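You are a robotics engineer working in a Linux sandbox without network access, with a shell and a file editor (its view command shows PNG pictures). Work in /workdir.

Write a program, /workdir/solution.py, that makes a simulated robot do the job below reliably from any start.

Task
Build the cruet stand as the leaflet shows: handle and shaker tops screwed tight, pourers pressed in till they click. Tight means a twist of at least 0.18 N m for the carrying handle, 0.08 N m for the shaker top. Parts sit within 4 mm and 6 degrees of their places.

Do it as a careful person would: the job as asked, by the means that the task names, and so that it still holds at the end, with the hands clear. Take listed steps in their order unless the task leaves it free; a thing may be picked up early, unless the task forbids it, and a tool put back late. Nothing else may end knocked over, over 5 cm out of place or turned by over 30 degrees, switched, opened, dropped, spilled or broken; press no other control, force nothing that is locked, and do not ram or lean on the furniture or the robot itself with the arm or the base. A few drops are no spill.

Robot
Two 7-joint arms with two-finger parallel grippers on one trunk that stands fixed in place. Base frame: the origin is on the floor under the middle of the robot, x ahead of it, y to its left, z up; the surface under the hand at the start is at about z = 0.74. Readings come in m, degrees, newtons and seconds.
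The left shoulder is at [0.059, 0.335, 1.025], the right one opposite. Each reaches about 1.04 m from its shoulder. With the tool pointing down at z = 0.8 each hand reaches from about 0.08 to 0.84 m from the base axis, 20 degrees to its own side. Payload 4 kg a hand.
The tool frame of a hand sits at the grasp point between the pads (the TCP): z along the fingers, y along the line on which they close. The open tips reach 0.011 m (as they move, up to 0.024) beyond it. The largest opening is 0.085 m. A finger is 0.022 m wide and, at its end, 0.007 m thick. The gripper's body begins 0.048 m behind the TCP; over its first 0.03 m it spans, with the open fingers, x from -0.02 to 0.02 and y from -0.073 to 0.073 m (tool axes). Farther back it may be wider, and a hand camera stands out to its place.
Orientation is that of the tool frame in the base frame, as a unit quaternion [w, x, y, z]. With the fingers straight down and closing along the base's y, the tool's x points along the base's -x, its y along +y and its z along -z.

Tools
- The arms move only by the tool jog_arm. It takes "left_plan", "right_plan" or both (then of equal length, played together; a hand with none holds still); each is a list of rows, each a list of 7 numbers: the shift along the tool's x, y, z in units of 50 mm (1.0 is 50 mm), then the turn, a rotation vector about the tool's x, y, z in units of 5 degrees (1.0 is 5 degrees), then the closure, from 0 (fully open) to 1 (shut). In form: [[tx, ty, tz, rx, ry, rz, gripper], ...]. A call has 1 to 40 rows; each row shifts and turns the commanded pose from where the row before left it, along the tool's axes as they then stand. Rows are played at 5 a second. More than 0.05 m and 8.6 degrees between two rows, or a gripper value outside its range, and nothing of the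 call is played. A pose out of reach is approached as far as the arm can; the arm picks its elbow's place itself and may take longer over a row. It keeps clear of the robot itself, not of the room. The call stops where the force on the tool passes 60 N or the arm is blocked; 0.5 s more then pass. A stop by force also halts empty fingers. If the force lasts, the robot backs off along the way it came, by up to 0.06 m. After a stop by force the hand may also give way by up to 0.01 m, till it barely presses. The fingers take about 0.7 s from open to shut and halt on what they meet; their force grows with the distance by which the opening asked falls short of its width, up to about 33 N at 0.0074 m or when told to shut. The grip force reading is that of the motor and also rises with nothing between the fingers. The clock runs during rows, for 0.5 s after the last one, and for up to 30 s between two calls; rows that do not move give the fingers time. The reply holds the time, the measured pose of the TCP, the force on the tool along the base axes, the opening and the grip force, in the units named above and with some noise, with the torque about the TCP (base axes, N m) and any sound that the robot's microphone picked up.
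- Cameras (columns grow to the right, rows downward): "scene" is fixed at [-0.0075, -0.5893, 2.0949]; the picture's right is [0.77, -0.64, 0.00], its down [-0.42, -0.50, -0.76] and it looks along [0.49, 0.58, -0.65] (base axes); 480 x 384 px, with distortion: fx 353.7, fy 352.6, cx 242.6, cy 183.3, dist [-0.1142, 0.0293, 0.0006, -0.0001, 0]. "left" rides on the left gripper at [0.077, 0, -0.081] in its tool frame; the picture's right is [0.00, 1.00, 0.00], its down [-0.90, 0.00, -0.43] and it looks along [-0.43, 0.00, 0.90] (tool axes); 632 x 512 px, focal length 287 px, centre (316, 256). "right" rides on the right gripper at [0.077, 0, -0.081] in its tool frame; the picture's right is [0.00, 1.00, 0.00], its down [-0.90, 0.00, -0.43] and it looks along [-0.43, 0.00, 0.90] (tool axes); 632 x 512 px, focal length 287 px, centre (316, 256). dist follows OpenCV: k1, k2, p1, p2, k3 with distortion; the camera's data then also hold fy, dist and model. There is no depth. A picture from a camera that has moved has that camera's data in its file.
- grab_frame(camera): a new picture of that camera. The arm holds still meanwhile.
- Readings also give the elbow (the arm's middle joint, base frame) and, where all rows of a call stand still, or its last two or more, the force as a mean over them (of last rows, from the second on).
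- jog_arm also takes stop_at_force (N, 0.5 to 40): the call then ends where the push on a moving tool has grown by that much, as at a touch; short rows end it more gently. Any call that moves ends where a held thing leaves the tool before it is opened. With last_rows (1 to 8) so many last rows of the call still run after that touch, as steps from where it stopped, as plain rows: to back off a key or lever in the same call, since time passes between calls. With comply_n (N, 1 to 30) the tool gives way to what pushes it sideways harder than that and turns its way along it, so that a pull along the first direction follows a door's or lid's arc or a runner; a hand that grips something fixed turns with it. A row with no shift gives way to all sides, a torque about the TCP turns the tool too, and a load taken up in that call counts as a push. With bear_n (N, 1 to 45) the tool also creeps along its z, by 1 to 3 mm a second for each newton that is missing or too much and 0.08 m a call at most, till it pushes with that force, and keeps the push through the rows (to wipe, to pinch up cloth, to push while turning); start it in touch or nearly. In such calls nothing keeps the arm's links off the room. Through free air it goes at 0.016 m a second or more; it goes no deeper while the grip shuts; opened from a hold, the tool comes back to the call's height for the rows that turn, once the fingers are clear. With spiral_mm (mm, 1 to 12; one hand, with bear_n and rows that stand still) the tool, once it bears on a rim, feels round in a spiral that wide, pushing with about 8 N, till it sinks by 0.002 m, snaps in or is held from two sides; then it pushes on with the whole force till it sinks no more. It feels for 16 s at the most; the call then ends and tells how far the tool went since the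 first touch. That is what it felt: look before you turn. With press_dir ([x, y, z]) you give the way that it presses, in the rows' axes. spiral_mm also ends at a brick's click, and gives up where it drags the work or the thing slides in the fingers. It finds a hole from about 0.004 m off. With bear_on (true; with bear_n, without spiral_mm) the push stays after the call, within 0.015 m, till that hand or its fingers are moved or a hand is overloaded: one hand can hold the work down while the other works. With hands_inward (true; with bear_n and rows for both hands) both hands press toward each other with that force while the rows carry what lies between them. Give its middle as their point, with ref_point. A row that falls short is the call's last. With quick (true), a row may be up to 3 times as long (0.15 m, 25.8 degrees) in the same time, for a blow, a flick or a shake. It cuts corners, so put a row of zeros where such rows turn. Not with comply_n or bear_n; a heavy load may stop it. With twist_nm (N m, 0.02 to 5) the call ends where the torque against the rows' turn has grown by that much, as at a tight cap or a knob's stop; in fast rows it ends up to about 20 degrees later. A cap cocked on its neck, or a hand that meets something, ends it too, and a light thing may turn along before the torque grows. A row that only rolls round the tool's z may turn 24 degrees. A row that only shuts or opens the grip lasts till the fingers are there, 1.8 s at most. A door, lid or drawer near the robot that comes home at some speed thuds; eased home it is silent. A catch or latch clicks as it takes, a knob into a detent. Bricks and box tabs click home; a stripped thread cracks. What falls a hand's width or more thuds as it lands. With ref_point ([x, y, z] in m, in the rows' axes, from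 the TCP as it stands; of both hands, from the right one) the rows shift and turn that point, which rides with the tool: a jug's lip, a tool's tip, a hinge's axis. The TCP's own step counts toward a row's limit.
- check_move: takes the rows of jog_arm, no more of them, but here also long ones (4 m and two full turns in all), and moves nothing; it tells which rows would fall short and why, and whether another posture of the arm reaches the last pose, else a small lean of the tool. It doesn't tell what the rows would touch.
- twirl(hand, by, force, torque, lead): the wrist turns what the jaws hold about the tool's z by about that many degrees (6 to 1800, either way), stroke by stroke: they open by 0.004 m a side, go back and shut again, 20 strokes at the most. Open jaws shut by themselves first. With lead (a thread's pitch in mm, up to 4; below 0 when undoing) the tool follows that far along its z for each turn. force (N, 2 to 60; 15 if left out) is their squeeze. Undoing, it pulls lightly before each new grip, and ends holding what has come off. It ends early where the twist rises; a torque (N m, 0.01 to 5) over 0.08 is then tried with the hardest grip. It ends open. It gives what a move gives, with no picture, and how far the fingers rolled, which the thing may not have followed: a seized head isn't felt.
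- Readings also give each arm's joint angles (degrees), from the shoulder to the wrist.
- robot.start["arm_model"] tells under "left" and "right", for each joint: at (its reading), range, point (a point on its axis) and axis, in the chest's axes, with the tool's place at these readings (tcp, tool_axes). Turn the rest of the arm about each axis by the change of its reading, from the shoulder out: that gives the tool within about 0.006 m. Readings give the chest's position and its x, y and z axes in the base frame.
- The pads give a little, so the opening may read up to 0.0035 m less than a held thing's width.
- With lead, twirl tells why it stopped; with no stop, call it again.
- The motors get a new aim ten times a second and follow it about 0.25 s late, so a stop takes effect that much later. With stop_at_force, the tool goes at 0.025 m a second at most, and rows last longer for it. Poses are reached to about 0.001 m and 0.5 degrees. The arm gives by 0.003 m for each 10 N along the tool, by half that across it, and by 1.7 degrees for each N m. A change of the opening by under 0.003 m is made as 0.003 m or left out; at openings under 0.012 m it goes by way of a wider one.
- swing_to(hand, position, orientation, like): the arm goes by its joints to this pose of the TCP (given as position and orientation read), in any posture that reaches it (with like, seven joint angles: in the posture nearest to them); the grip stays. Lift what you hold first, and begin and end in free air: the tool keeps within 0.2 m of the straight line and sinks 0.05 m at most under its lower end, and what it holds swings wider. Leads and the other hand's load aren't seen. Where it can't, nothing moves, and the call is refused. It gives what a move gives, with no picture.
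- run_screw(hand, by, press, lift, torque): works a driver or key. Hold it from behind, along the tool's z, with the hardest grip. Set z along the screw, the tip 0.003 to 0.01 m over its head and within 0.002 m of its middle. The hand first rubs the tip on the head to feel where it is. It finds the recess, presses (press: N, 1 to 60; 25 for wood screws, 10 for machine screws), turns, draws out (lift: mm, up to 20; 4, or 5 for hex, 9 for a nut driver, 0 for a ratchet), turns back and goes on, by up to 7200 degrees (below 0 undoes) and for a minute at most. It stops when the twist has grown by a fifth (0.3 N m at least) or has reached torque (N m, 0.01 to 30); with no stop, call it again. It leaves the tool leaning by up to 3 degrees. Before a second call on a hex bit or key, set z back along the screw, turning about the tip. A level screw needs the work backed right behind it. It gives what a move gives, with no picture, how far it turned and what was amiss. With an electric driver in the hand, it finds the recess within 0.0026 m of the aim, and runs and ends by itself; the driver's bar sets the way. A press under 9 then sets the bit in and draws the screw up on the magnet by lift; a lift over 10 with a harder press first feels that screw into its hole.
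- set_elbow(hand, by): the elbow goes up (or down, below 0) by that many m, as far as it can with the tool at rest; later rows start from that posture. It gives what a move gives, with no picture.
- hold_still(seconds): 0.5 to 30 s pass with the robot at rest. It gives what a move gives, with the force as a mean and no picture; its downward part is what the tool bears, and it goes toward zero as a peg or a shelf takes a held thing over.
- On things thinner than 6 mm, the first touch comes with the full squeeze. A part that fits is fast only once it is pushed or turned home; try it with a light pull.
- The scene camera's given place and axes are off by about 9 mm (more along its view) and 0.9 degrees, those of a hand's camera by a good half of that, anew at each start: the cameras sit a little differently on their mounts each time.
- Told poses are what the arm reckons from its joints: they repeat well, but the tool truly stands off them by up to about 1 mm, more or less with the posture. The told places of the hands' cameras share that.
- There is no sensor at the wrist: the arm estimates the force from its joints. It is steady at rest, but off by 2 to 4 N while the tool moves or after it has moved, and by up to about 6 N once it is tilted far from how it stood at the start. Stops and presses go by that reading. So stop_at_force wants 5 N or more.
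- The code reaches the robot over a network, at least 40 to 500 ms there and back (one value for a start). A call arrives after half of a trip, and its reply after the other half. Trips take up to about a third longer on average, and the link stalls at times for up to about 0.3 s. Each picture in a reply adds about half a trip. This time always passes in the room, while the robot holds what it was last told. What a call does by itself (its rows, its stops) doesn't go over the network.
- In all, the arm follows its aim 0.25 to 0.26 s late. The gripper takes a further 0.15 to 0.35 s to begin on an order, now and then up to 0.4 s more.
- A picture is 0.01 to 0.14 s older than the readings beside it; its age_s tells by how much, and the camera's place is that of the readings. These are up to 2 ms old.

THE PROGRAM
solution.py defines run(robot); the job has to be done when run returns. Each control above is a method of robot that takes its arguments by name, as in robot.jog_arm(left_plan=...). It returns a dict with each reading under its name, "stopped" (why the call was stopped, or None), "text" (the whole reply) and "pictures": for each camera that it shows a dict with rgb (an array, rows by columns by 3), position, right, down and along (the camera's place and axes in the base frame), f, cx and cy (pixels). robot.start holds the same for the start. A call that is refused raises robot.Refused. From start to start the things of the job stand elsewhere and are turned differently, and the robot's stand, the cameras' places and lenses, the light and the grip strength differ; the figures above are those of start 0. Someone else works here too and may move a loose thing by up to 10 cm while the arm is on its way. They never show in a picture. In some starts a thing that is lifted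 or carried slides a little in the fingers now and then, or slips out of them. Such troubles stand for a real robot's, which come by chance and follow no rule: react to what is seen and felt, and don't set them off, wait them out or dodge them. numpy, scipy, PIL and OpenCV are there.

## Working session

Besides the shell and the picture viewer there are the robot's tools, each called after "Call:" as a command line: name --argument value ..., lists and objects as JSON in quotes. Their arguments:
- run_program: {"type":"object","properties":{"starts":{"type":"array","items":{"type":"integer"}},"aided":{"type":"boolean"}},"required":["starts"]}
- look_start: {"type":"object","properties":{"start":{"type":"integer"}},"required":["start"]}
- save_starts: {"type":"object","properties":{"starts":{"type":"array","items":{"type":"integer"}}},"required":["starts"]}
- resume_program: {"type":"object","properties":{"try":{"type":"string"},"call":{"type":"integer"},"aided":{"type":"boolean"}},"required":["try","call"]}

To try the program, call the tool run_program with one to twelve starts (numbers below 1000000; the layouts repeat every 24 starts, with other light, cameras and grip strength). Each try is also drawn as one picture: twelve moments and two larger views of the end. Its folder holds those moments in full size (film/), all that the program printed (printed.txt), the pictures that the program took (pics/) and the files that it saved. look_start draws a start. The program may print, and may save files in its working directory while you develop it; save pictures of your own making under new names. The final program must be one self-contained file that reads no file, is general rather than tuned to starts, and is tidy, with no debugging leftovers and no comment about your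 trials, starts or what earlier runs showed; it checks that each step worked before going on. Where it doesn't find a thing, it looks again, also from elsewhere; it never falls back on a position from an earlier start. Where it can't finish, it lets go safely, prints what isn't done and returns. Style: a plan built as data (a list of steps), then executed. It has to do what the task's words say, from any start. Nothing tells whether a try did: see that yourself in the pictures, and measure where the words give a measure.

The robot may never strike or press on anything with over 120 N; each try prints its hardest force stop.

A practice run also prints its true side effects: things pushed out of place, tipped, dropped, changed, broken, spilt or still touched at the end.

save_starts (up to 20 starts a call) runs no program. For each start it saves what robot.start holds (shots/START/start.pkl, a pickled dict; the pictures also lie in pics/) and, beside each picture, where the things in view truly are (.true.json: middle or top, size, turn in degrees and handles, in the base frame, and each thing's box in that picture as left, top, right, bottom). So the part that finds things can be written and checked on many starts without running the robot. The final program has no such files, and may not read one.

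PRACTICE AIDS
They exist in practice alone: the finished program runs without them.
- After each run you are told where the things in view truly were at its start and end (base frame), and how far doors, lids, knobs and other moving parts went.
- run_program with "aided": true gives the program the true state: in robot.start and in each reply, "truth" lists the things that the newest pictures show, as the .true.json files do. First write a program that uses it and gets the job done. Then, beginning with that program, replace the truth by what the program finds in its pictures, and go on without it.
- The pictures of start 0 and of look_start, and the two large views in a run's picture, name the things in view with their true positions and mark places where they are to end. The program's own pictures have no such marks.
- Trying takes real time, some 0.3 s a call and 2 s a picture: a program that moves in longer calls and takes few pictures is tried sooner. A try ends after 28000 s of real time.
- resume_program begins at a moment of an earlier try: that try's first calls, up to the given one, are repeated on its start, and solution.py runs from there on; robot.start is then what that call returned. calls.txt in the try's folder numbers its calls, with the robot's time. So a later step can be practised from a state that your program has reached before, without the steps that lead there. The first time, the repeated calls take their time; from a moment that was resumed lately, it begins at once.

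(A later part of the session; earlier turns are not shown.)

View /workdir/runs/003_start1/pics/000_scene.png

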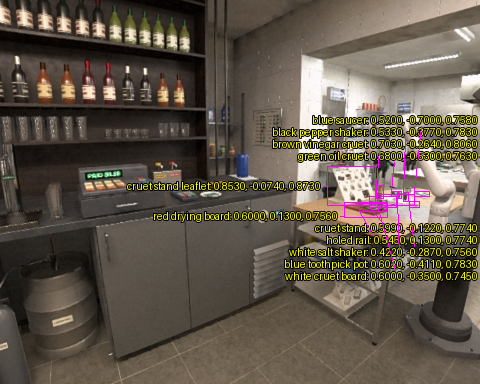

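```bash
cd /workdir; cat > summ.py <<'E'
import json,pickle
for s in range(24):
    d=pickle.load(open(f'shots/{s}/start.pkl','rb'))
    th={}
    for c in ('scene','left','right'):
        for t in json.load(open(f'shots/{s}/pics/000_{c}.true.json'))['things']:
            th[(t['name'],tuple(t['centre']))]=t
    print('==',s,d['left_position'],d['right_position'],d['pictures']['scene']['position'], d['chest position'])
    for t in th.values():
        print('   ',t['name'],t['centre'],t['size'],t['yaw'],t['tilt'],t['foot_top_z'],{k:v for k,v in t.items() if k not in('name','centre','size','yaw','tilt','foot_top_z','box')} or '')
E
python3 summ.py | head -190
```

```text
== 0 [0.4981, 0.2164, 0.9873] [0.49, -0.2359, 1.0457] [-0.0075 -0.5893  2.0949] [-0.0001, 0.0001, 1.025]
    cruet stand [0.636, 0.026, 0.774] [0.16, 0.12, 0.068] 74.0 0 [0.74, 0.808] 
    holed rail [0.643, 0.249, 0.774] [0.16, 0.12, 0.008] -68.0 0 [0.77, 0.778] 
    green oil cruet [0.781, -0.24, 0.806] [0.046, 0.046, 0.112] -88.0 0 [0.75, 0.862] 
    brown vinegar cruet [0.778, -0.15, 0.806] [0.046, 0.046, 0.112] -88.0 0 [0.75, 0.862] 
    white salt shaker [0.691, -0.278, 0.783] [0.033, 0.033, 0.066] -126.0 0 [0.75, 0.816] 
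    black pepper shaker [0.691, -0.144, 0.783] [0.033, 0.033, 0.066] 117.0 0 [0.75, 0.816] 
    blue toothpick pot [0.701, -0.198, 0.783] [0.028, 0.028, 0.066] -88.0 0 [0.75, 0.816] 
    carrying handle [0.744, 0.239, 0.772] [0.03, 0.03, 0.127] -144.0 88 [0.749, 0.794] 
    pourer [0.723, 0.346, 0.772] [0.021, 0.021, 0.052] -68.0 0 [0.746, 0.798] 
    pourer [0.745, 0.29, 0.772] [0.021, 0.021, 0.052] -68.0 0 [0.746, 0.798] 
    shaker top [0.629, -0.186, 0.758] [0.03, 0.03, 0.017] -118.0 0 [0.75, 0.767] 
    shaker top [0.605, -0.125, 0.758] [0.03, 0.03, 0.017] 74.0 0 [0.75, 0.767] 
    red drying board [0.694, 0.27, 0.756] [0.19, 0.24, 0.032] -68.0 0 [0.74, 0.772] 
    white cruet board [0.701, -0.198, 0.745] [0.2, 0.24, 0.01] -88.0 0 [0.74, 0.75] 
    blue saucer [0.62, -0.55, 0.758] [0.13, 0.13, 0.016] -90.0 0 [0.75, 0.766] 
== 1 [0.5375, 0.0838, 0.9908] [0.512, -0.3614, 1.014] [-0.3886  1.9138  1.3017] [-0.0001, 0.0001, 1.0248]
    cruet stand [0.599, -0.122, 0.774] [0.16, 0.12, 0.068] -8.0 0 [0.74, 0.808] 
    holed rail [0.545, 0.13, 0.774] [0.16, 0.12, 0.008] -90.0 0 [0.77, 0.778] 
    green oil cruet [0.68, -0.53, 0.763] [0.046, 0.046, 0.112] 176.0 90 [0.735, 0.79] 
    brown vinegar cruet [0.703, -0.264, 0.806] [0.046, 0.046, 0.112] 105.0 0 [0.75, 0.862] 
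    white salt shaker [0.422, -0.287, 0.756] [0.033, 0.033, 0.066] 89.0 90 [0.733, 0.779] 
    black pepper shaker [0.533, -0.377, 0.783] [0.033, 0.033, 0.066] 68.0 0 [0.75, 0.816] 
    blue toothpick pot [0.602, -0.411, 0.783] [0.028, 0.028, 0.066] -108.0 0 [0.75, 0.816] 
    carrying handle [0.677, 0.085, 0.772] [0.03, 0.03, 0.127] 127.0 88 [0.755, 0.789] 
    pourer [0.655, 0.19, 0.772] [0.021, 0.021, 0.052] -90.0 0 [0.746, 0.798] 
    pourer [0.548, 0.021, 0.75] [0.021, 0.021, 0.052] 109.0 90 [0.738, 0.763] 
    shaker top [0.587, -0.294, 0.758] [0.03, 0.03, 0.017] 88.0 0 [0.75, 0.767] 
    shaker top [0.658, -0.392, 0.758] [0.03, 0.03, 0.017] -128.0 0 [0.75, 0.767] 
    red drying board [0.6, 0.13, 0.756] [0.19, 0.24, 0.032] -90.0 0 [0.74, 0.772] 
    white cruet board [0.6, -0.35, 0.745] [0.2, 0.24, 0.01] -90.0 0 [0.74, 0.75] 
    cruet stand leaflet [0.853, -0.074, 0.873] [0.42, 0.193, 0.265] -92.0 0 [0.74, 1.005] 
    blue saucer [0.52, -0.7, 0.758] [0.13, 0.13, 0.016] -90.0 0 [0.75, 0.766] 
== 2 [0.5122, 0.1805, 1.0409] [0.5042, -0.2043, 1.0215] [ 0.0381 -1.4475  1.4795] [-0.0002, 0.0001, 1.0246]
    cruet stand [0.64, -0.01, 0.774] [0.16, 0.12, 0.068] -178.0 0 [0.74, 0.808] 
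    holed rail [0.606, 0.208, 0.774] [0.16, 0.12, 0.008] -77.0 0 [0.77, 0.778] 
    green oil cruet [0.728, -0.329, 0.806] [0.046, 0.046, 0.112] 141.0 0 [0.75, 0.862] 
    brown vinegar cruet [0.735, -0.204, 0.806] [0.046, 0.046, 0.112] -88.0 0 [0.75, 0.862] 
    white salt shaker [0.624, -0.337, 0.783] [0.033, 0.033, 0.066] -125.0 0 [0.75, 0.816] 
    black pepper shaker [0.639, -0.119, 0.756] [0.033, 0.033, 0.066] 2.0 90 [0.733, 0.779] 
    blue toothpick pot [0.658, -0.252, 0.783] [0.028, 0.028, 0.066] -88.0 0 [0.75, 0.816] 
    carrying handle [0.755, 0.171, 0.765] [0.03, 0.03, 0.127] -172.0 96 [0.741, 0.79] 
    pourer [0.699, 0.292, 0.772] [0.021, 0.021, 0.052] -77.0 0 [0.746, 0.798] 
    pourer [0.713, 0.233, 0.772] [0.021, 0.021, 0.052] -77.0 0 [0.746, 0.798] 
    shaker top [0.563, -0.185, 0.758] [0.03, 0.03, 0.017] 142.0 0 [0.75, 0.767] 
    shaker top [0.569, -0.267, 0.758] [0.03, 0.03, 0.017] -81.0 0 [0.75, 0.767] 
    white cruet board [0.658, -0.252, 0.745] [0.2, 0.24, 0.01] -88.0 0 [0.74, 0.75] 
    red drying board [0.659, 0.221, 0.756] [0.19, 0.24, 0.032] -77.0 0 [0.74, 0.772] 
== 3 [0.5038, 0.2015, 1.0405] [0.508, -0.1944, 1.0031] [-0.6383  3.3453  1.5404] [0.0001, 0.0001, 1.0248]
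    cruet stand [0.638, 0.072, 0.774] [0.16, 0.12, 0.068] 13.0 0 [0.74, 0.808] 
    holed rail [0.594, 0.28, 0.774] [0.16, 0.12, 0.008] -91.0 0 [0.77, 0.778] 
    green oil cruet [0.474, -0.223, 0.762] [0.046, 0.046, 0.112] -88.0 92 [0.73, 0.794] 
    brown vinegar cruet [0.773, -0.118, 0.806] [0.046, 0.046, 0.112] 174.0 0 [0.75, 0.862] 
    white salt shaker [0.672, -0.342, 0.756] [0.033, 0.033, 0.066] 7.0 90 [0.733, 0.779] 
    black pepper shaker [0.584, -0.105, 0.783] [0.033, 0.033, 0.066] 85.0 0 [0.75, 0.816] 
    blue toothpick pot [0.724, -0.227, 0.783] [0.028, 0.028, 0.066] -44.0 0 [0.75, 0.816] 
    carrying handle [0.712, 0.24, 0.771] [0.03, 0.03, 0.127] 130.0 88 [0.749, 0.794] 
    pourer [0.705, 0.34, 0.772] [0.021, 0.021, 0.052] -90.0 0 [0.746, 0.798] 
    pourer [0.705, 0.28, 0.772] [0.021, 0.021, 0.052] -90.0 0 [0.746, 0.798] 
    shaker top [0.61, -0.176, 0.758] [0.03, 0.03, 0.017] 60.0 0 [0.75, 0.767] 
    shaker top [0.67, -0.105, 0.758] [0.03, 0.03, 0.017] -26.0 0 [0.75, 0.767] 
    white cruet board [0.666, -0.189, 0.745] [0.2, 0.24, 0.01] -87.0 0 [0.74, 0.75] 
    red drying board [0.65, 0.28, 0.756] [0.19, 0.24, 0.032] -90.0 0 [0.74, 0.772] 
    blue saucer [0.57, -0.55, 0.758] [0.13, 0.13, 0.016] -90.0 0 [0.75, 0.766] 
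== 4 [0.4511, 0.0885, 1.0677] [0.5253, -0.4468, 1.0488] [ 0.2022 -0.9015  1.281 ] [-0.0001, -0.0002, 1.0246]
    cruet stand [0.568, -0.117, 0.774] [0.16, 0.12, 0.068] -34.0 0 [0.74, 0.808] 
    holed rail [0.595, 0.13, 0.774] [0.16, 0.12, 0.008] -90.0 0 [0.77, 0.778] 
    green oil cruet [0.843, -0.469, 0.762] [0.046, 0.046, 0.112] 89.0 92 [0.73, 0.794] 
    brown vinegar cruet [0.748, -0.322, 0.806] [0.046, 0.046, 0.112] -93.0 0 [0.75, 0.862] 
    white salt shaker [0.633, -0.439, 0.783] [0.033, 0.033, 0.066] -31.0 0 [0.75, 0.816] 
    black pepper shaker [0.662, -0.214, 0.756] [0.033, 0.033, 0.066] 153.0 90 [0.733, 0.779] 
    blue toothpick pot [0.682, -0.326, 0.783] [0.028, 0.028, 0.066] 75.0 0 [0.75, 0.816] 
    carrying handle [0.705, 0.07, 0.821] [0.03, 0.03, 0.127] -90.0 0 [0.758, 0.885] 
    pourer [0.557, 0.017, 0.75] [0.021, 0.021, 0.052] 67.0 90 [0.738, 0.763] 
    pourer [0.684, 0.016, 0.75] [0.021, 0.021, 0.052] -118.0 90 [0.738, 0.763] 
    shaker top [0.6, -0.359, 0.758] [0.03, 0.03, 0.017] -170.0 0 [0.75, 0.767] 
    shaker top [0.703, -0.41, 0.758] [0.03, 0.03, 0.017] -81.0 0 [0.75, 0.767] 
    white cruet board [0.65, -0.35, 0.745] [0.2, 0.24, 0.01] -90.0 0 [0.74, 0.75] 
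    red drying board [0.65, 0.13, 0.756] [0.19, 0.24, 0.032] -90.0 0 [0.74, 0.772] 
    blue saucer [0.57, -0.7, 0.758] [0.13, 0.13, 0.016] -90.0 0 [0.75, 0.766] 
    glass holder [0.69, -0.697, 0.775] [0.092, 0.068, 0.05] -90.0 0 [0.75, 0.8] 
== 5 [0.4539, 0.073, 1.0647] [0.5209, -0.3492, 1.0096] [-0.0589 -0.3175  1.8302] [0.0002, 0.0, 1.025]
    cruet stand [0.634, -0.054, 0.774] [0.16, 0.12, 0.068] -86.0 0 [0.74, 0.808] 
    holed rail [0.595, 0.18, 0.774] [0.16, 0.12, 0.008] -90.0 0 [0.77, 0.778] 
    green oil cruet [0.749, -0.336, 0.806] [0.046, 0.046, 0.112] -66.0 0 [0.75, 0.862] 
    brown vinegar cruet [0.673, -0.13, 0.779] [0.046, 0.046, 0.112] 9.0 71 [0.732, 0.827] 
    white salt shaker [0.65, -0.365, 0.783] [0.033, 0.033, 0.066] -90.0 0 [0.75, 0.816] 
    black pepper shaker [0.566, -0.317, 0.783] [0.033, 0.033, 0.066] -116.0 0 [0.75, 0.816] 
    blue toothpick pot [0.681, -0.291, 0.783] [0.028, 0.028, 0.066] -156.0 0 [0.75, 0.816] 
    carrying handle [0.725, 0.129, 0.772] [0.03, 0.03, 0.127] 134.0 88 [0.755, 0.789] 
    pourer [0.64, 0.069, 0.75] [0.021, 0.021, 0.052] -65.0 90 [0.738, 0.763] 
    pourer [0.701, 0.071, 0.75] [0.021, 0.021, 0.052] 82.0 90 [0.738, 0.763] 
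    shaker top [0.575, -0.26, 0.758] [0.03, 0.03, 0.017] -90.0 0 [0.75, 0.767] 
    shaker top [0.567, -0.205, 0.758] [0.03, 0.03, 0.017] -136.0 0 [0.75, 0.767] 
    white cruet board [0.65, -0.3, 0.745] [0.2, 0.24, 0.01] -90.0 0 [0.74, 0.75] 
    red drying board [0.65, 0.18, 0.756] [0.19, 0.24, 0.032] -90.0 0 [0.74, 0.772] 
    blue saucer [0.57, -0.65, 0.758] [0.13, 0.13, 0.016] -90.0 0 [0.75, 0.766] 
    glass holder [0.69, -0.647, 0.775] [0.092, 0.068, 0.05] -90.0 0 [0.75, 0.8] 
== 6 [0.454, 0.0755, 1.058] [0.5384, -0.3252, 1.0046] [ 0.2203 -0.5873  1.9611] [-0.0001, -0.0001, 1.0246]
    cruet stand [0.631, -0.071, 0.774] [0.16, 0.12, 0.068] 73.0 0 [0.74, 0.808] 
    holed rail [0.645, 0.18, 0.774] [0.16, 0.12, 0.008] -90.0 0 [0.77, 0.778] 
    green oil cruet [0.678, -0.473, 0.762] [0.046, 0.046, 0.112] 1.0 92 [0.73, 0.794] 
    brown vinegar cruet [0.793, -0.207, 0.806] [0.046, 0.046, 0.112] 176.0 0 [0.75, 0.862] 
    white salt shaker [0.598, -0.17, 0.765] [0.033, 0.033, 0.066] -3.0 72 [0.736, 0.793] 
    black pepper shaker [0.696, -0.256, 0.783] [0.033, 0.033, 0.066] 164.0 0 [0.75, 0.816] 
    blue toothpick pot [0.685, -0.353, 0.783] [0.028, 0.028, 0.066] 142.0 0 [0.75, 0.816] 
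    carrying handle [0.754, 0.081, 0.764] [0.03, 0.03, 0.127] -8.0 78 [0.733, 0.795] 
    pourer [0.646, 0.065, 0.75] [0.021, 0.021, 0.052] -120.0 90 [0.738, 0.763] 
    pourer [0.755, 0.18, 0.772] [0.021, 0.021, 0.052] -90.0 0 [0.746, 0.798] 
    shaker top [0.753, -0.315, 0.758] [0.03, 0.03, 0.017] 89.0 0 [0.75, 0.767] 
    shaker top [0.625, -0.285, 0.758] [0.03, 0.03, 0.017] -20.0 0 [0.75, 0.767] 
    white cruet board [0.7, -0.3, 0.745] [0.2, 0.24, 0.01] -90.0 0 [0.74, 0.75] 
    red drying board [0.7, 0.18, 0.756] [0.19, 0.24, 0.032] -90.0 0 [0.74, 0.772] 
    blue saucer [0.62, -0.65, 0.758] [0.13, 0.13, 0.016] -90.0 0 [0.75, 0.766] 
    glass holder [0.74, -0.647, 0.775] [0.092, 0.068, 0.05] -90.0 0 [0.75, 0.8] 
== 7 [0.3759, 0.0112, 1.0506] [0.4405, -0.4243, 1.0928] [-1.0448 -1.5377  1.7976] [-0.0001, 0.0001, 1.0246]
    cruet stand [0.592, -0.093, 0.774] [0.16, 0.12, 0.068] -142.0 0 [0.74, 0.808] 
    holed rail [0.545, 0.13, 0.774] [0.16, 0.12, 0.008] -90.0 0 [0.77, 0.778] 
    green oil cruet [0.711, -0.41, 0.806] [0.046, 0.046, 0.112] 128.0 0 [0.75, 0.862] 
    brown vinegar cruet [0.689, -0.525, 0.763] [0.046, 0.046, 0.112] 179.0 90 [0.731, 0.795] 
    white salt shaker [0.694, -0.201, 0.756] [0.033, 0.033, 0.066] 176.0 90 [0.737, 0.775] 
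    black pepper shaker [0.6, -0.285, 0.783] [0.033, 0.033, 0.066] -90.0 0 [0.75, 0.816] 
    blue toothpick pot [0.636, -0.373, 0.783] [0.028, 0.028, 0.066] -42.0 0 [0.75, 0.816] 
    carrying handle [0.655, 0.07, 0.821] [0.03, 0.03, 0.127] -90.0 0 [0.758, 0.885] 
    pourer [0.655, 0.19, 0.772] [0.021, 0.021, 0.052] -90.0 0 [0.746, 0.798] 
    pourer [0.655, 0.13, 0.772] [0.021, 0.021, 0.052] -90.0 0 [0.746, 0.798] 
    shaker top [0.537, -0.279, 0.758] [0.03, 0.03, 0.017] -180.0 0 [0.75, 0.767] 
    shaker top [0.566, -0.357, 0.758] [0.03, 0.03, 0.017] 117.0 0 [0.75, 0.767] 
    white cruet board [0.6, -0.35, 0.745] [0.2, 0.24, 0.01] -90.0 0 [0.74, 0.75] 
    red drying board [0.6, 0.13, 0.756] [0.19, 0.24, 0.032] -90.0 0 [0.74, 0.772] 
    blue saucer [0.52, -0.7, 0.758] [0.13, 0.13, 0.016] -90.0 0 [0.75, 0.766] 
== 8 [0.5221, 0.1509, 1.0177] [0.4983, -0.2154, 1.0226] [-0.4976 -1.2619  1.4474] [-0.0, 0.0001, 1.025]
    cruet stand [0.644, -0.015, 0.774] [0.16, 0.12, 0.068] -5.0 0 [0.74, 0.808] 
    holed rail [0.561, 0.232, 0.774] [0.16, 0.12, 0.008] -88.0 0 [0.77, 0.778] 
    green oil cruet [0.678, -0.295, 0.806] [0.046, 0.046, 0.112] -90.0 0 [0.75, 0.862] 
    brown vinegar cruet [0.678, -0.205, 0.806] [0.046, 0.046, 0.112] -90.0 0 [0.75, 0.862] 
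    white salt shaker [0.71, -0.399, 0.756] [0.033, 0.033, 0.066] 0.0 90 [0.737, 0.775] 
    black pepper shaker [0.529, -0.213, 0.783] [0.033, 0.033, 0.066] -53.0 0 [0.75, 0.816] 
    blue toothpick pot [0.605, -0.2, 0.783] [0.028, 0.028, 0.066] -56.0 0 [0.75, 0.816] 
    carrying handle [0.662, 0.11, 0.753] [0.03, 0.03, 0.127] 85.0 88 [0.731, 0.776] 
    pourer [0.682, 0.084, 0.75] [0.021, 0.021, 0.052] -36.0 90 [0.736, 0.765] 
    pourer [0.671, 0.237, 0.772] [0.021, 0.021, 0.052] -88.0 0 [0.746, 0.798] 
    shaker top [0.541, -0.154, 0.758] [0.03, 0.03, 0.017] -1.0 0 [0.75, 0.767] 
    shaker top [0.546, -0.288, 0.758] [0.03, 0.03, 0.017] 128.0 0 [0.75, 0.767] 
    red drying board [0.616, 0.235, 0.756] [0.19, 0.24, 0.032] -88.0 0 [0.74, 0.772] 
    white cruet board [0.6, -0.25, 0.745] [0.2, 0.24, 0.01] -90.0 0 [0.74, 0.75] 
    cruet stand leaflet [0.869, 0.097, 0.873] [0.42, 0.193, 0.265] -89.0 0 [0.74, 1.005] 
== 9 [0.4434, 0.1227, 1.0893] [0.4969, -0.3715, 1.0385] [ 0.0296 -0.0129  1.494 ] [-0.0, -0.0, 1.0247]
    cruet stand [0.601, -0.067, 0.774] [0.16, 0.12, 0.068] 45.0 0 [0.74, 0.808] 
    holed rail [0.595, 0.18, 0.774] [0.16, 0.12, 0.008] -90.0 0 [0.77, 0.778] 
    green oil cruet [0.747, -0.341, 0.806] [0.046, 0.046, 0.112] 72.0 0 [0.75, 0.862] 
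    brown vinegar cruet [0.753, -0.253, 0.806] [0.046, 0.046, 0.112] 72.0 0 [0.75, 0.862] 
    white salt shaker [0.618, -0.439, 0.756] [0.033, 0.033, 0.066] 179.0 90 [0.737, 0.775] 
    black pepper shaker [0.669, -0.202, 0.783] [0.033, 0.033, 0.066] 12.0 0 [0.75, 0.816] 
    blue toothpick pot [0.565, -0.333, 0.783] [0.028, 0.028, 0.066] -75.0 0 [0.75, 0.816] 
    carrying handle [0.71, 0.185, 0.772] [0.03, 0.03, 0.127] -112.0 88 [0.755, 0.789] 
    pourer [0.705, 0.24, 0.772] [0.021, 0.021, 0.052] -90.0 0 [0.746, 0.798] 
    pourer [0.582, 0.075, 0.75] [0.021, 0.021, 0.052] 81.0 90 [0.738, 0.763] 
    shaker top [0.658, -0.35, 0.758] [0.03, 0.03, 0.017] 97.0 0 [0.75, 0.767] 
    shaker top [0.602, -0.241, 0.758] [0.03, 0.03, 0.017] -107.0 0 [0.75, 0.767] 
    white cruet board [0.65, -0.3, 0.745] [0.2, 0.24, 0.01] -90.0 0 [0.74, 0.75] 
    red drying board [0.65, 0.18, 0.756] [0.19, 0.24, 0.032] -90.0 0 [0.74, 0.772] 
    blue saucer [0.57, -0.65, 0.758] [0.13, 0.13, 0.016] -90.0 0 [0.75, 0.766] 
    glass holder [0.69, -0.647, 0.775] [0.092, 0.068, 0.05] -90.0 0 [0.75, 0.8] 
== 10 [0.4385, 0.1374, 1.0515] [0.5492, -0.3022, 0.9942] [ 0.055  -0.3479  1.9158] [-0.0, 0.0001, 1.0247]
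    cruet stand [0.639, -0.02, 0.774] [0.16, 0.12, 0.068] -79.0 0 [0.74, 0.808] 
    holed rail [0.57, 0.215, 0.774] [0.16, 0.12, 0.008] -87.0 0 [0.77, 0.778] 
    green oil cruet [0.795, -0.319, 0.762] [0.046, 0.046, 0.112] 90.0 92 [0.73, 0.794] 
    brown vinegar cruet [0.717, -0.236, 0.806] [0.046, 0.046, 0.112] -146.0 0 [0.75, 0.862] 
    white salt shaker [0.5, -0.221, 0.783] [0.033, 0.033, 0.066] -127.0 0 [0.75, 0.816] 
    black pepper shaker [0.703, -0.118, 0.762] [0.033, 0.033, 0.066] 2.0 79 [0.735, 0.789] 
    blue toothpick pot [0.592, -0.184, 0.783] [0.028, 0.028, 0.066] -85.0 0 [0.75, 0.816] 
    carrying handle [0.686, 0.125, 0.764] [0.03, 0.03, 0.127] -155.0 79 [0.737, 0.792] 
    pourer [0.677, 0.28, 0.772] [0.021, 0.021, 0.052] -87.0 0 [0.746, 0.798] 
    pourer [0.68, 0.22, 0.772] [0.021, 0.021, 0.052] -87.0 0 [0.746, 0.798] 
    shaker top [0.598, -0.231, 0.758] [0.03, 0.03, 0.017] -111.0 0 [0.75, 0.767] 
    shaker top [0.525, -0.29, 0.758] [0.03, 0.03, 0.017] -90.0 0 [0.75, 0.767] 
    white cruet board [0.6, -0.25, 0.745] [0.2, 0.24, 0.01] -90.0 0 [0.74, 0.75] 
    red drying board [0.625, 0.217, 0.756] [0.19, 0.24, 0.032] -87.0 0 [0.74, 0.772] 
    glass holder [0.64, -0.597, 0.775] [0.092, 0.068, 0.05] -90.0 0 [0.75, 0.8] 
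    blue saucer [0.52, -0.6, 0.758] [0.13, 0.13, 0.016] -90.0 0 [0.75, 0.766] 
== 11 [0.4454, 0.1133, 1.0867] [0.5065, -0.314, 0.993] [-0.7488 -0.9752  1.8655] [0.0001, -0.0001, 1.025]
    cruet stand [0.651, -0.009, 0.774] [0.16, 0.12, 0.068] 163.0 0 [0.74, 0.808] 
    holed rail [0.589, 0.234, 0.774] [0.16, 0.12, 0.008] -89.0 0 [0.77, 0.778] 
    green oil cruet [0.69, -0.429, 0.762] [0.046, 0.046, 0.112] -5.0 92 [0.73, 0.794] 
    brown vinegar cruet [0.788, -0.074, 0.763] [0.046, 0.046, 0.112] -2.0 90 [0.731, 0.795] 
    white salt shaker [0.744, -0.218, 0.783] [0.033, 0.033, 0.066] -112.0 0 [0.75, 0.816] 
    black pepper shaker [0.686, -0.178, 0.783] [0.033, 0.033, 0.066] -165.0 0 [0.75, 0.816] 
    blue toothpick pot [0.667, -0.232, 0.783] [0.028, 0.028, 0.066] -8.0 0 [0.75, 0.816] 
    carrying handle [0.721, 0.174, 0.772] [0.03, 0.03, 0.127] 24.0 88 [0.755, 0.789] Traceback (most recent call last):
  File "/workdir/summ.py", line 10, in <module>
    print('   ',t['name'],t['centre'],t['size'],t['yaw'],t['tilt'],t['foot_top_z'],{k:v for k,v in t.items() if k not in('name','centre','size','yaw','tilt','foot_top_z','box')} or '')
    ~~~~~^^^^^^^^^^^^^^^^^^^^^^^^^^^^^^^^^^^^^^^^^^^^^^^^^^^^^^^^^^^^^^^^^^^^^^^^^^^^^^^^^^^^^^^^^^^^^^^^^^^^^^^^^^^^^^^^^^^^^^^^^^^^^^^^^^^^^^^^^^^^^^^^^^^^^^^^^^^^^^^^^^^^^^^^^^^^^^^
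BrokenPipeError: [Errno 32] Broken pipe
```

```bash
cd /workdir; mkdir -p v; python3 -c "
import pickle,numpy as np,cv2
for k in range(0,24,6):
    rows=[]
    ims=[]
    for s in range(k,k+6):
        d=pickle.load(open(f'shots/{s}/start.pkl','rb'))
        im=np.hstack([d['pictures']['right']['rgb'][130:],d['pictures']['left']['rgb'][130:]]).copy()
        im=cv2.resize(im,None,fx=.75,fy=.75,interpolation=cv2.INTER_AREA)
        cv2.putText(im,str(s),(10,30),0,1,(255,255,0),2)
        ims.append(im)
    im=np.vstack([np.hstack(ims[i:i+2]) for i in (0,2,4)])
    cv2.imwrite(f'v/ov{k}.png',im[:,:,::-1])
"
```

```text
(no output)
```

View /workdir/v/ov0.png

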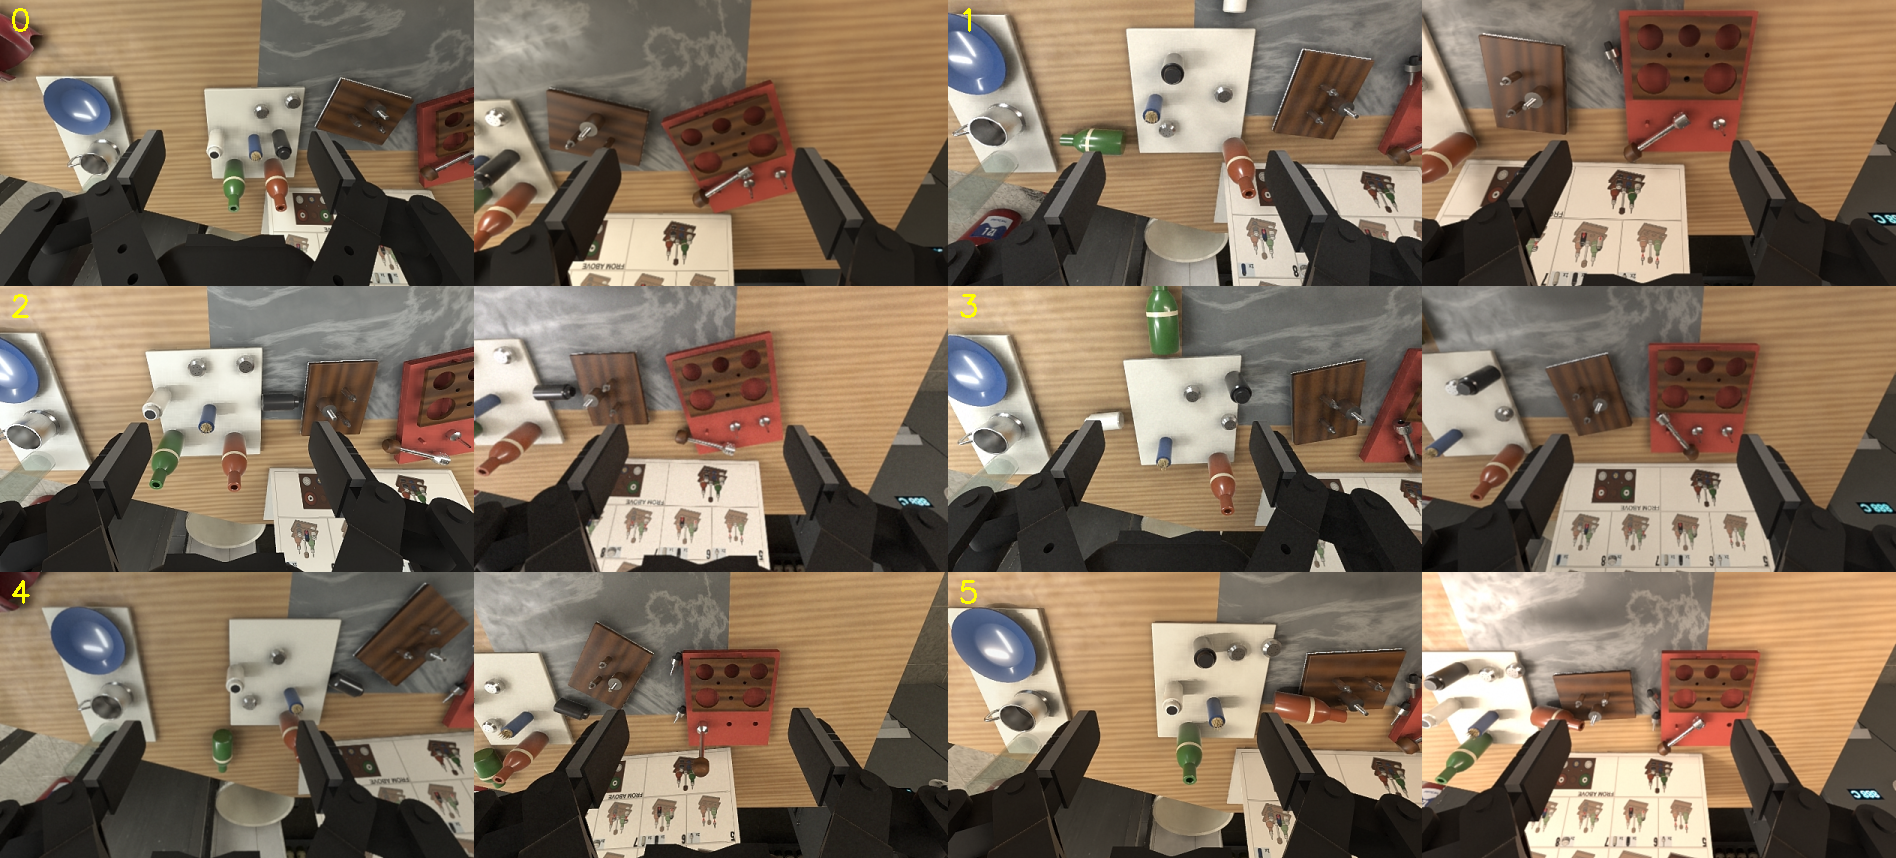

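```bash
cd /workdir; cat > summ2.py <<'E'
import json,pickle,collections
A=collections.defaultdict(list)
for s in range(24):
    th={}
    for c in ('scene','left','right'):
        for t in json.load(open(f'shots/{s}/pics/000_{c}.true.json'))['things']:
            th[(t['name'],tuple(t['centre']))]=t
    for t in th.values():
        A[t['name']].append((s,t))
for n,l in A.items():
    if n in('blue saucer','glass holder','shaker top'): 
        print(n,len(l),set((t['tilt'],t['centre'][2]) for s,t in l)); continue
    print(n, set(tuple(t['size']) for s,t in l))
    print('  '+' | '.join(f"{s}:{t['centre'][0]:.2f},{t['centre'][1]:.2f}"+(f",{t['centre'][2]:.3f} y{t['yaw']:.0f} t{t['tilt']}" if t['tilt'] else (f" y{t['yaw']:.0f}" if 'stand' in n or 'board' in n else '')) for s,t in l))
E
python3 summ2.py
```

```text
cruet stand {(0.16, 0.12, 0.068)}
  0:0.64,0.03 y74 | 1:0.60,-0.12 y-8 | 2:0.64,-0.01 y-178 | 3:0.64,0.07 y13 | 4:0.57,-0.12 y-34 | 5:0.63,-0.05 y-86 | 6:0.63,-0.07 y73 | 7:0.59,-0.09 y-142 | 8:0.64,-0.01 y-5 | 9:0.60,-0.07 y45 | 10:0.64,-0.02 y-79 | 11:0.65,-0.01 y163 | 12:0.65,-0.02 y-91 | 13:0.59,-0.03 y108 | 14:0.69,-0.07 y-138 | 15:0.60,0.04 y-23 | 16:0.55,-0.03 y-1 | 17:0.64,-0.06 y-142 | 18:0.67,0.05 y-51 | 19:0.64,0.04 y-78 | 20:0.61,0.07 y95 | 21:0.57,-0.02 y33 | 22:0.72,0.10 y-78 | 23:0.68,0.07 y180
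holed rail {(0.16, 0.12, 0.008)}
  0:0.64,0.25 | 1:0.55,0.13 | 2:0.61,0.21 | 3:0.59,0.28 | 4:0.59,0.13 | 5:0.59,0.18 | 6:0.65,0.18 | 7:0.55,0.13 | 8:0.56,0.23 | 9:0.59,0.18 | 10:0.57,0.21 | 11:0.59,0.23 | 12:0.65,0.23 | 13:0.59,0.23 | 14:0.59,0.18 | 15:0.55,0.28 | 16:0.55,0.23 | 17:0.55,0.18 | 18:0.59,0.28 | 19:0.61,0.28 | 20:0.59,0.32 | 21:0.59,0.23 | 22:0.65,0.33 | 23:0.59,0.28
green oil cruet {(0.046, 0.046, 0.112)}
  0:0.78,-0.24 | 1:0.68,-0.53,0.763 y176 t90 | 2:0.73,-0.33 | 3:0.47,-0.22,0.762 y-88 t92 | 4:0.84,-0.47,0.762 y89 t92 | 5:0.75,-0.34 | 6:0.68,-0.47,0.762 y1 t92 | 7:0.71,-0.41 | 8:0.68,-0.29 | 9:0.75,-0.34 | 10:0.80,-0.32,0.762 y90 t92 | 11:0.69,-0.43,0.762 y-5 t92 | 12:0.90,-0.35,0.762 y-94 t92 | 13:0.76,-0.28 | 14:0.74,-0.37 | 15:0.80,-0.27,0.762 y96 t92 | 16:0.67,-0.32 | 17:0.70,-0.33 | 18:0.82,-0.37,0.762 y-176 t92 | 19:0.65,-0.27 | 20:0.73,-0.20 | 21:0.74,-0.34 | 22:0.89,-0.30,0.762 y-90 t92 | 23:0.84,-0.27,0.762 y93 t92
brown vinegar cruet {(0.046, 0.046, 0.112)}
  0:0.78,-0.15 | 1:0.70,-0.26 | 2:0.73,-0.20 | 3:0.77,-0.12 | 4:0.75,-0.32 | 5:0.67,-0.13,0.779 y9 t71 | 6:0.79,-0.21 | 7:0.69,-0.53,0.763 y179 t90 | 8:0.68,-0.20 | 9:0.75,-0.25 | 10:0.72,-0.24 | 11:0.79,-0.07,0.763 y-2 t90 | 12:0.78,-0.20 | 13:0.77,-0.16 | 14:0.83,-0.33,0.762 y89 t92 | 15:0.68,-0.15 | 16:0.69,-0.22 | 17:0.68,-0.22 | 18:0.77,-0.14 | 19:0.76,-0.12 | 20:0.75,-0.08 | 21:0.74,-0.19 | 22:0.90,-0.06,0.762 y89 t92 | 23:0.76,-0.17
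white salt shaker {(0.033, 0.033, 0.066)}
  0:0.69,-0.28 | 1:0.42,-0.29,0.756 y89 t90 | 2:0.62,-0.34 | 3:0.67,-0.34,0.756 y7 t90 | 4:0.63,-0.44 | 5:0.65,-0.36 | 6:0.60,-0.17,0.765 y-3 t72 | 7:0.69,-0.20,0.756 y176 t90 | 8:0.71,-0.40,0.756 y0 t90 | 9:0.62,-0.44,0.756 y179 t90 | 10:0.50,-0.22 | 11:0.74,-0.22 | 12:0.70,-0.32 | 13:0.66,-0.32 | 14:0.64,-0.39 | 15:0.57,-0.29 | 16:0.60,-0.32 | 17:0.64,-0.45,0.756 y-179 t90 | 18:0.67,-0.28 | 19:0.72,-0.35,0.756 y179 t90 | 20:0.77,-0.30,0.756 y-3 t90 | 21:0.64,-0.34 | 22:0.70,-0.21 | 23:0.55,-0.18
black pepper shaker {(0.033, 0.033, 0.066)}
  0:0.69,-0.14 | 1:0.53,-0.38 | 2:0.64,-0.12,0.756 y2 t90 | 3:0.58,-0.10 | 4:0.66,-0.21,0.756 y153 t90 | 5:0.57,-0.32 | 6:0.70,-0.26 | 7:0.60,-0.28 | 8:0.53,-0.21 | 9:0.67,-0.20 | 10:0.70,-0.12,0.762 y2 t79 | 11:0.69,-0.18 | 12:0.72,-0.19 | 13:0.68,-0.17 | 14:0.62,-0.21 | 15:0.62,-0.11 | 16:0.63,-0.20 | 17:0.56,-0.35 | 18:0.65,-0.14 | 19:0.66,-0.19 | 20:0.68,-0.12 | 21:0.72,-0.28 | 22:0.72,-0.08 | 23:0.69,-0.14
blue toothpick pot {(0.028, 0.028, 0.066)}
  0:0.70,-0.20 | 1:0.60,-0.41 | 2:0.66,-0.25 | 3:0.72,-0.23 | 4:0.68,-0.33 | 5:0.68,-0.29 | 6:0.69,-0.35 | 7:0.64,-0.37 | 8:0.60,-0.20 | 9:0.56,-0.33 | 10:0.59,-0.18 | 11:0.67,-0.23 | 12:0.68,-0.25 | 13:0.62,-0.23 | 14:0.60,-0.28 | 15:0.64,-0.23 | 16:0.51,-0.15 | 17:0.52,-0.28 | 18:0.57,-0.18 | 19:0.58,-0.10 | 20:0.62,-0.16 | 21:0.65,-0.25 | 22:0.61,-0.08 | 23:0.65,-0.20
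carrying handle {(0.03, 0.03, 0.127)}
  0:0.74,0.24,0.772 y-144 t88 | 1:0.68,0.09,0.772 y127 t88 | 2:0.76,0.17,0.765 y-172 t96 | 3:0.71,0.24,0.771 y130 t88 | 4:0.70,0.07 | 5:0.72,0.13,0.772 y134 t88 | 6:0.75,0.08,0.764 y-8 t78 | 7:0.66,0.07 | 8:0.66,0.11,0.753 y85 t88 | 9:0.71,0.18,0.772 y-112 t88 | 10:0.69,0.12,0.764 y-155 t79 | 11:0.72,0.17,0.772 y24 t88 | 12:0.74,0.20,0.772 y-107 t88 | 13:0.69,0.26,0.772 y-100 t88 | 14:0.76,0.07,0.754 y-58 t88 | 15:0.65,0.26,0.772 y69 t88 | 16:0.68,0.18,0.772 y150 t88 | 17:0.68,0.13,0.772 y-59 t88 | 18:0.72,0.18,0.764 y-88 t78 | 19:0.74,0.23,0.772 y-129 t88 | 20:0.73,0.26,0.766 y-41 t95 | 21:0.69,0.19,0.772 y-98 t88 | 22:0.75,0.27,0.772 y141 t88 | 23:0.70,0.22
pourer {(0.021, 0.021, 0.052)}
  0:0.72,0.35 | 0:0.74,0.29 | 1:0.66,0.19 | 1:0.55,0.02,0.750 y109 t90 | 2:0.70,0.29 | 2:0.71,0.23 | 3:0.70,0.34 | 3:0.70,0.28 | 4:0.56,0.02,0.750 y67 t90 | 4:0.68,0.02,0.750 y-118 t90 | 5:0.64,0.07,0.750 y-65 t90 | 5:0.70,0.07,0.750 y82 t90 | 6:0.65,0.07,0.750 y-120 t90 | 6:0.76,0.18 | 7:0.66,0.19 | 7:0.66,0.13 | 8:0.68,0.08,0.750 y-36 t90 | 8:0.67,0.24 | 9:0.70,0.24 | 9:0.58,0.07,0.750 y81 t90 | 10:0.68,0.28 | 10:0.68,0.22 | 11:0.70,0.30 | 11:0.58,0.11,0.750 y-110 t90 | 12:0.76,0.29 | 12:0.56,0.10,0.750 y58 t90 | 13:0.64,0.12,0.750 y83 t90 | 13:0.70,0.12,0.750 y65 t90 | 14:0.64,0.07,0.750 y90 t90 | 14:0.70,0.18 | 15:0.66,0.34 | 15:0.52,0.17,0.750 y88 t90 | 16:0.66,0.29 | 16:0.68,0.12,0.750 y-100 t90 | 17:0.66,0.24 | 17:0.67,0.07,0.750 y63 t90 | 18:0.70,0.28 | 19:0.72,0.34 | 19:0.72,0.28 | 20:0.70,0.38 | 20:0.76,0.15,0.750 y-56 t90 | 21:0.70,0.29 | 21:0.59,0.12,0.750 y-106 t90 | 22:0.76,0.37 | 22:0.76,0.31 | 23:0.73,0.17,0.750 y66 t90 | 23:0.70,0.28
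shaker top 48 {(0, 0.758)}
red drying board {(0.19, 0.24, 0.032)}
  0:0.69,0.27 y-68 | 1:0.60,0.13 y-90 | 2:0.66,0.22 y-77 | 3:0.65,0.28 y-90 | 4:0.65,0.13 y-90 | 5:0.65,0.18 y-90 | 6:0.70,0.18 y-90 | 7:0.60,0.13 y-90 | 8:0.62,0.23 y-88 | 9:0.65,0.18 y-90 | 10:0.62,0.22 y-87 | 11:0.64,0.23 y-89 | 12:0.70,0.23 y-90 | 13:0.65,0.23 y-90 | 14:0.65,0.18 y-90 | 15:0.60,0.28 y-90 | 16:0.60,0.23 y-90 | 17:0.60,0.18 y-90 | 18:0.65,0.28 y-90 | 19:0.66,0.28 y-89 | 20:0.64,0.32 y-90 | 21:0.65,0.23 y-90 | 22:0.70,0.32 y-97 | 23:0.65,0.28 y-90
white cruet board {(0.2, 0.24, 0.01)}
  0:0.70,-0.20 y-88 | 1:0.60,-0.35 y-90 | 2:0.66,-0.25 y-88 | 3:0.67,-0.19 y-87 | 4:0.65,-0.35 y-90 | 5:0.65,-0.30 y-90 | 6:0.70,-0.30 y-90 | 7:0.60,-0.35 y-90 | 8:0.60,-0.25 y-90 | 9:0.65,-0.30 y-90 | 10:0.60,-0.25 y-90 | 11:0.65,-0.25 y-90 | 12:0.70,-0.25 y-90 | 13:0.65,-0.25 y-91 | 14:0.63,-0.30 y-89 | 15:0.60,-0.20 y-90 | 16:0.60,-0.25 y-90 | 17:0.60,-0.30 y-90 | 18:0.65,-0.20 y-90 | 19:0.65,-0.20 y-90 | 20:0.65,-0.15 y-90 | 21:0.65,-0.25 y-90 | 22:0.70,-0.15 y-90 | 23:0.65,-0.20 y-90
blue saucer 16 {(0, 0.758)}
cruet stand leaflet {(0.42, 0.193, 0.265)}
  1:0.85,-0.07 y-92 | 8:0.87,0.10 y-89 | 14:0.92,0.03 y-92 | 16:0.86,0.04 y-92 | 18:0.91,0.15 y-93
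glass holder 10 {(0, 0.775)}
```

View /workdir/v/ov6.png

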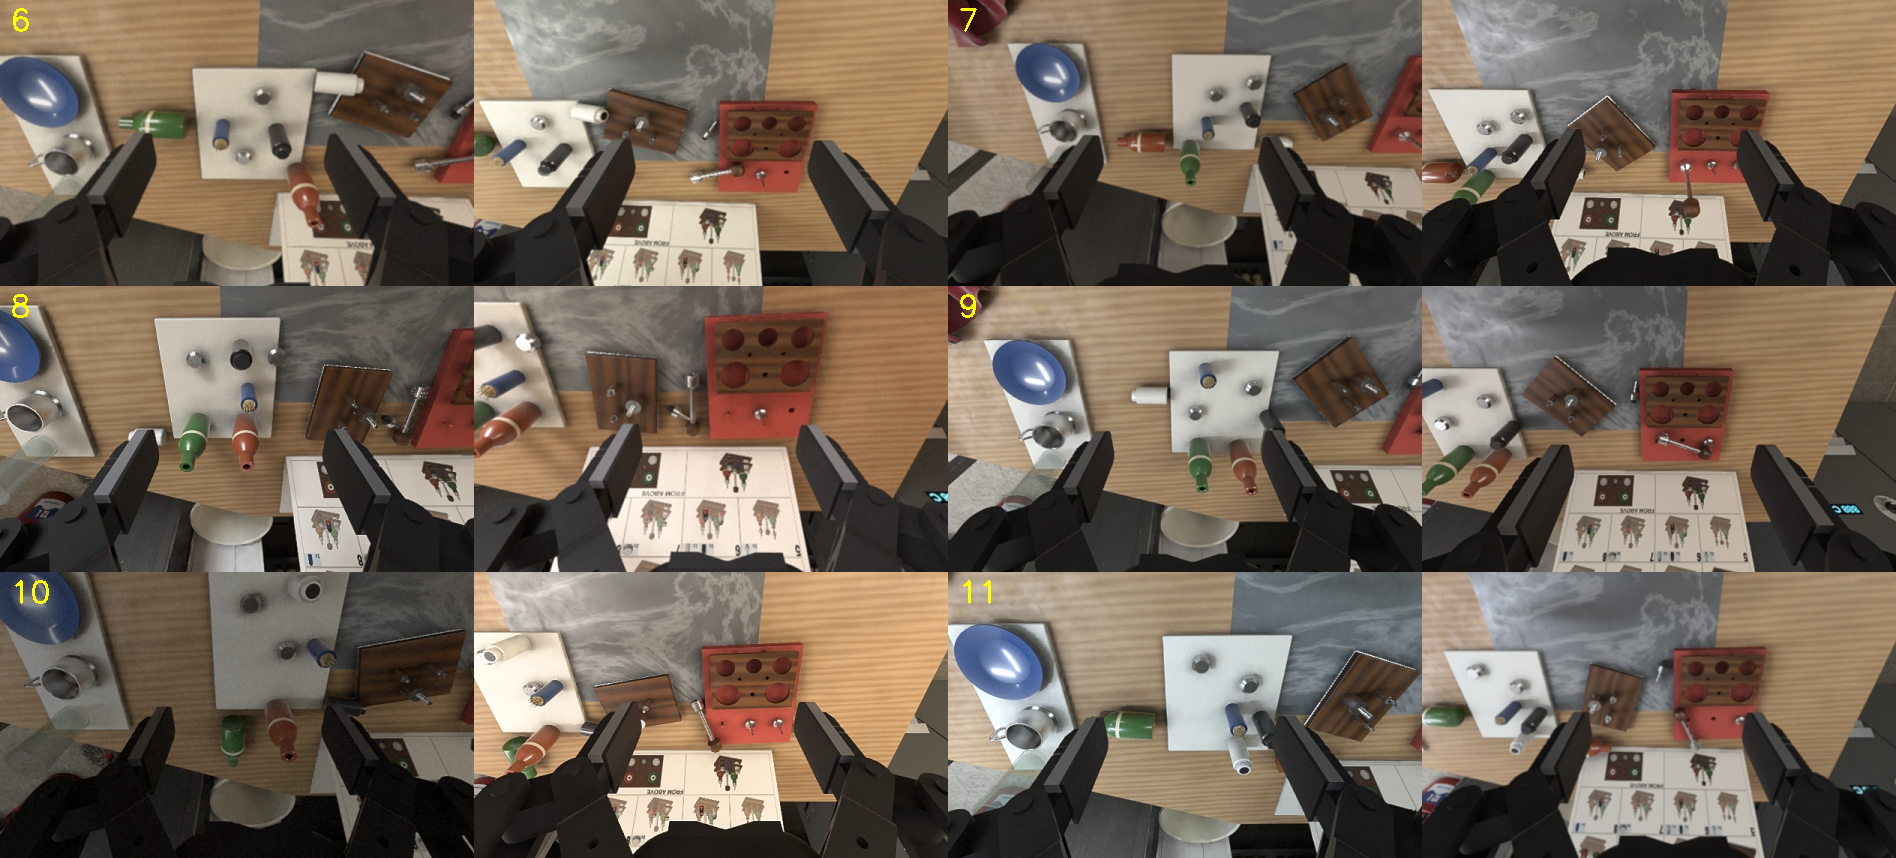

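```bash
cd /workdir; mkdir -p dev; cat > dev/base.py <<'E'
import numpy as np, cv2, pickle, json
from scipy.spatial.transform import Rotation as Rot
np.set_printoptions(precision=4,suppress=True,linewidth=200)
CAM=np.array([0.077,0,-0.081])
def unit(v):
    v=np.asarray(v,float); return v/np.linalg.norm(v)
def q2R(q): return Rot.from_quat([q[1],q[2],q[3],q[0]]).as_matrix()
def R2q(R):
    x,y,z,w=Rot.from_matrix(R).as_quat(); return [float(w),float(x),float(y),float(z)]
def Rz(a): return Rot.from_euler('z',a,degrees=True).as_matrix()
def Ry(a): return Rot.from_euler('y',a,degrees=True).as_matrix()
def Rx(a): return Rot.from_euler('x',a,degrees=True).as_matrix()
DOWN=np.diag([-1.,1,-1])
def down(yaw=0,pitch=0): return Rz(yaw)@Ry(-pitch)@DOWN
class Arm:
    def __init__(s,robot,side):
        s.r=robot; s.side=side; s.last=robot.start
        s.p=np.array(robot.start[side+'_position']); s.R=q2R(robot.start[side+'_orientation']); s.g=0.
    def rows(s,p,R,g=None,step=0.045,turn=8.,n=None):
        g=s.g if g is None else g
        rv=Rot.from_matrix(s.R.T@R).as_rotvec()
        if n is None: n=int(max(1,np.ceil(np.linalg.norm(p-s.p)/step),np.ceil(np.degrees(np.linalg.norm(rv))/turn)))
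        out=[];Rc=s.R.copy();d=(p-s.p)/n
        for i in range(n):
            out.append([*(Rc.T@d/0.05),*(np.degrees(rv)/n/5),g]); Rc=Rc@Rot.from_rotvec(rv/n).as_matrix()
        s.p=np.array(p,float);s.R=R.copy();s.g=g
        return [[float(x) for x in r] for r in out]
    def go(s,p=None,R=None,g=None,step=0.045,turn=8.,n=None,wait=0,**kw):
        p=s.p if p is None else np.array(p,float); R=s.R if R is None else R
        rows=s.rows(p,R,g,step,turn,n)+[[0,0,0,0,0,0,s.g]]*wait
        for i in range(0,len(rows),40):
            s.last=s.r.jog_arm(**{s.side+'_plan':rows[i:i+40]},**kw)
            if s.last['stopped']: print('stopped',s.last['stopped']); s.sync(); break
        return s.last
    def sync(s):
        s.p=np.array(s.last[s.side+'_position']); s.R=q2R(s.last[s.side+'_orientation'])
    def snap(s,name=None):
        o=s.r.grab_frame(camera=s.side)
        if name: pickle.dump(o,open(name+'.pkl','wb'))
        return o
E
cat > dev/t1.py <<'E'
def run(robot):
    L=Arm(robot,'left');R=Arm(robot,'right')
    R.go([0.4,-0.4,1.05],down())
    o=L.go([0.68,0.04,1.0],down(0,30)); print(o['text']); print(o.keys(), o['pictures'].keys())
    o=L.snap(); print(o['text']); print(o.keys())
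    for y in (0.17,0.04,-0.09):
        for (x,z) in ((0.80,1.0),(0.76,0.91)):
            o=L.go([x,y,z],down(0,35)); print(o['left_position'],L.p)
            L.snap()
E
cat dev/base.py dev/t1.py > solution.py
```

```text
(no output)
```

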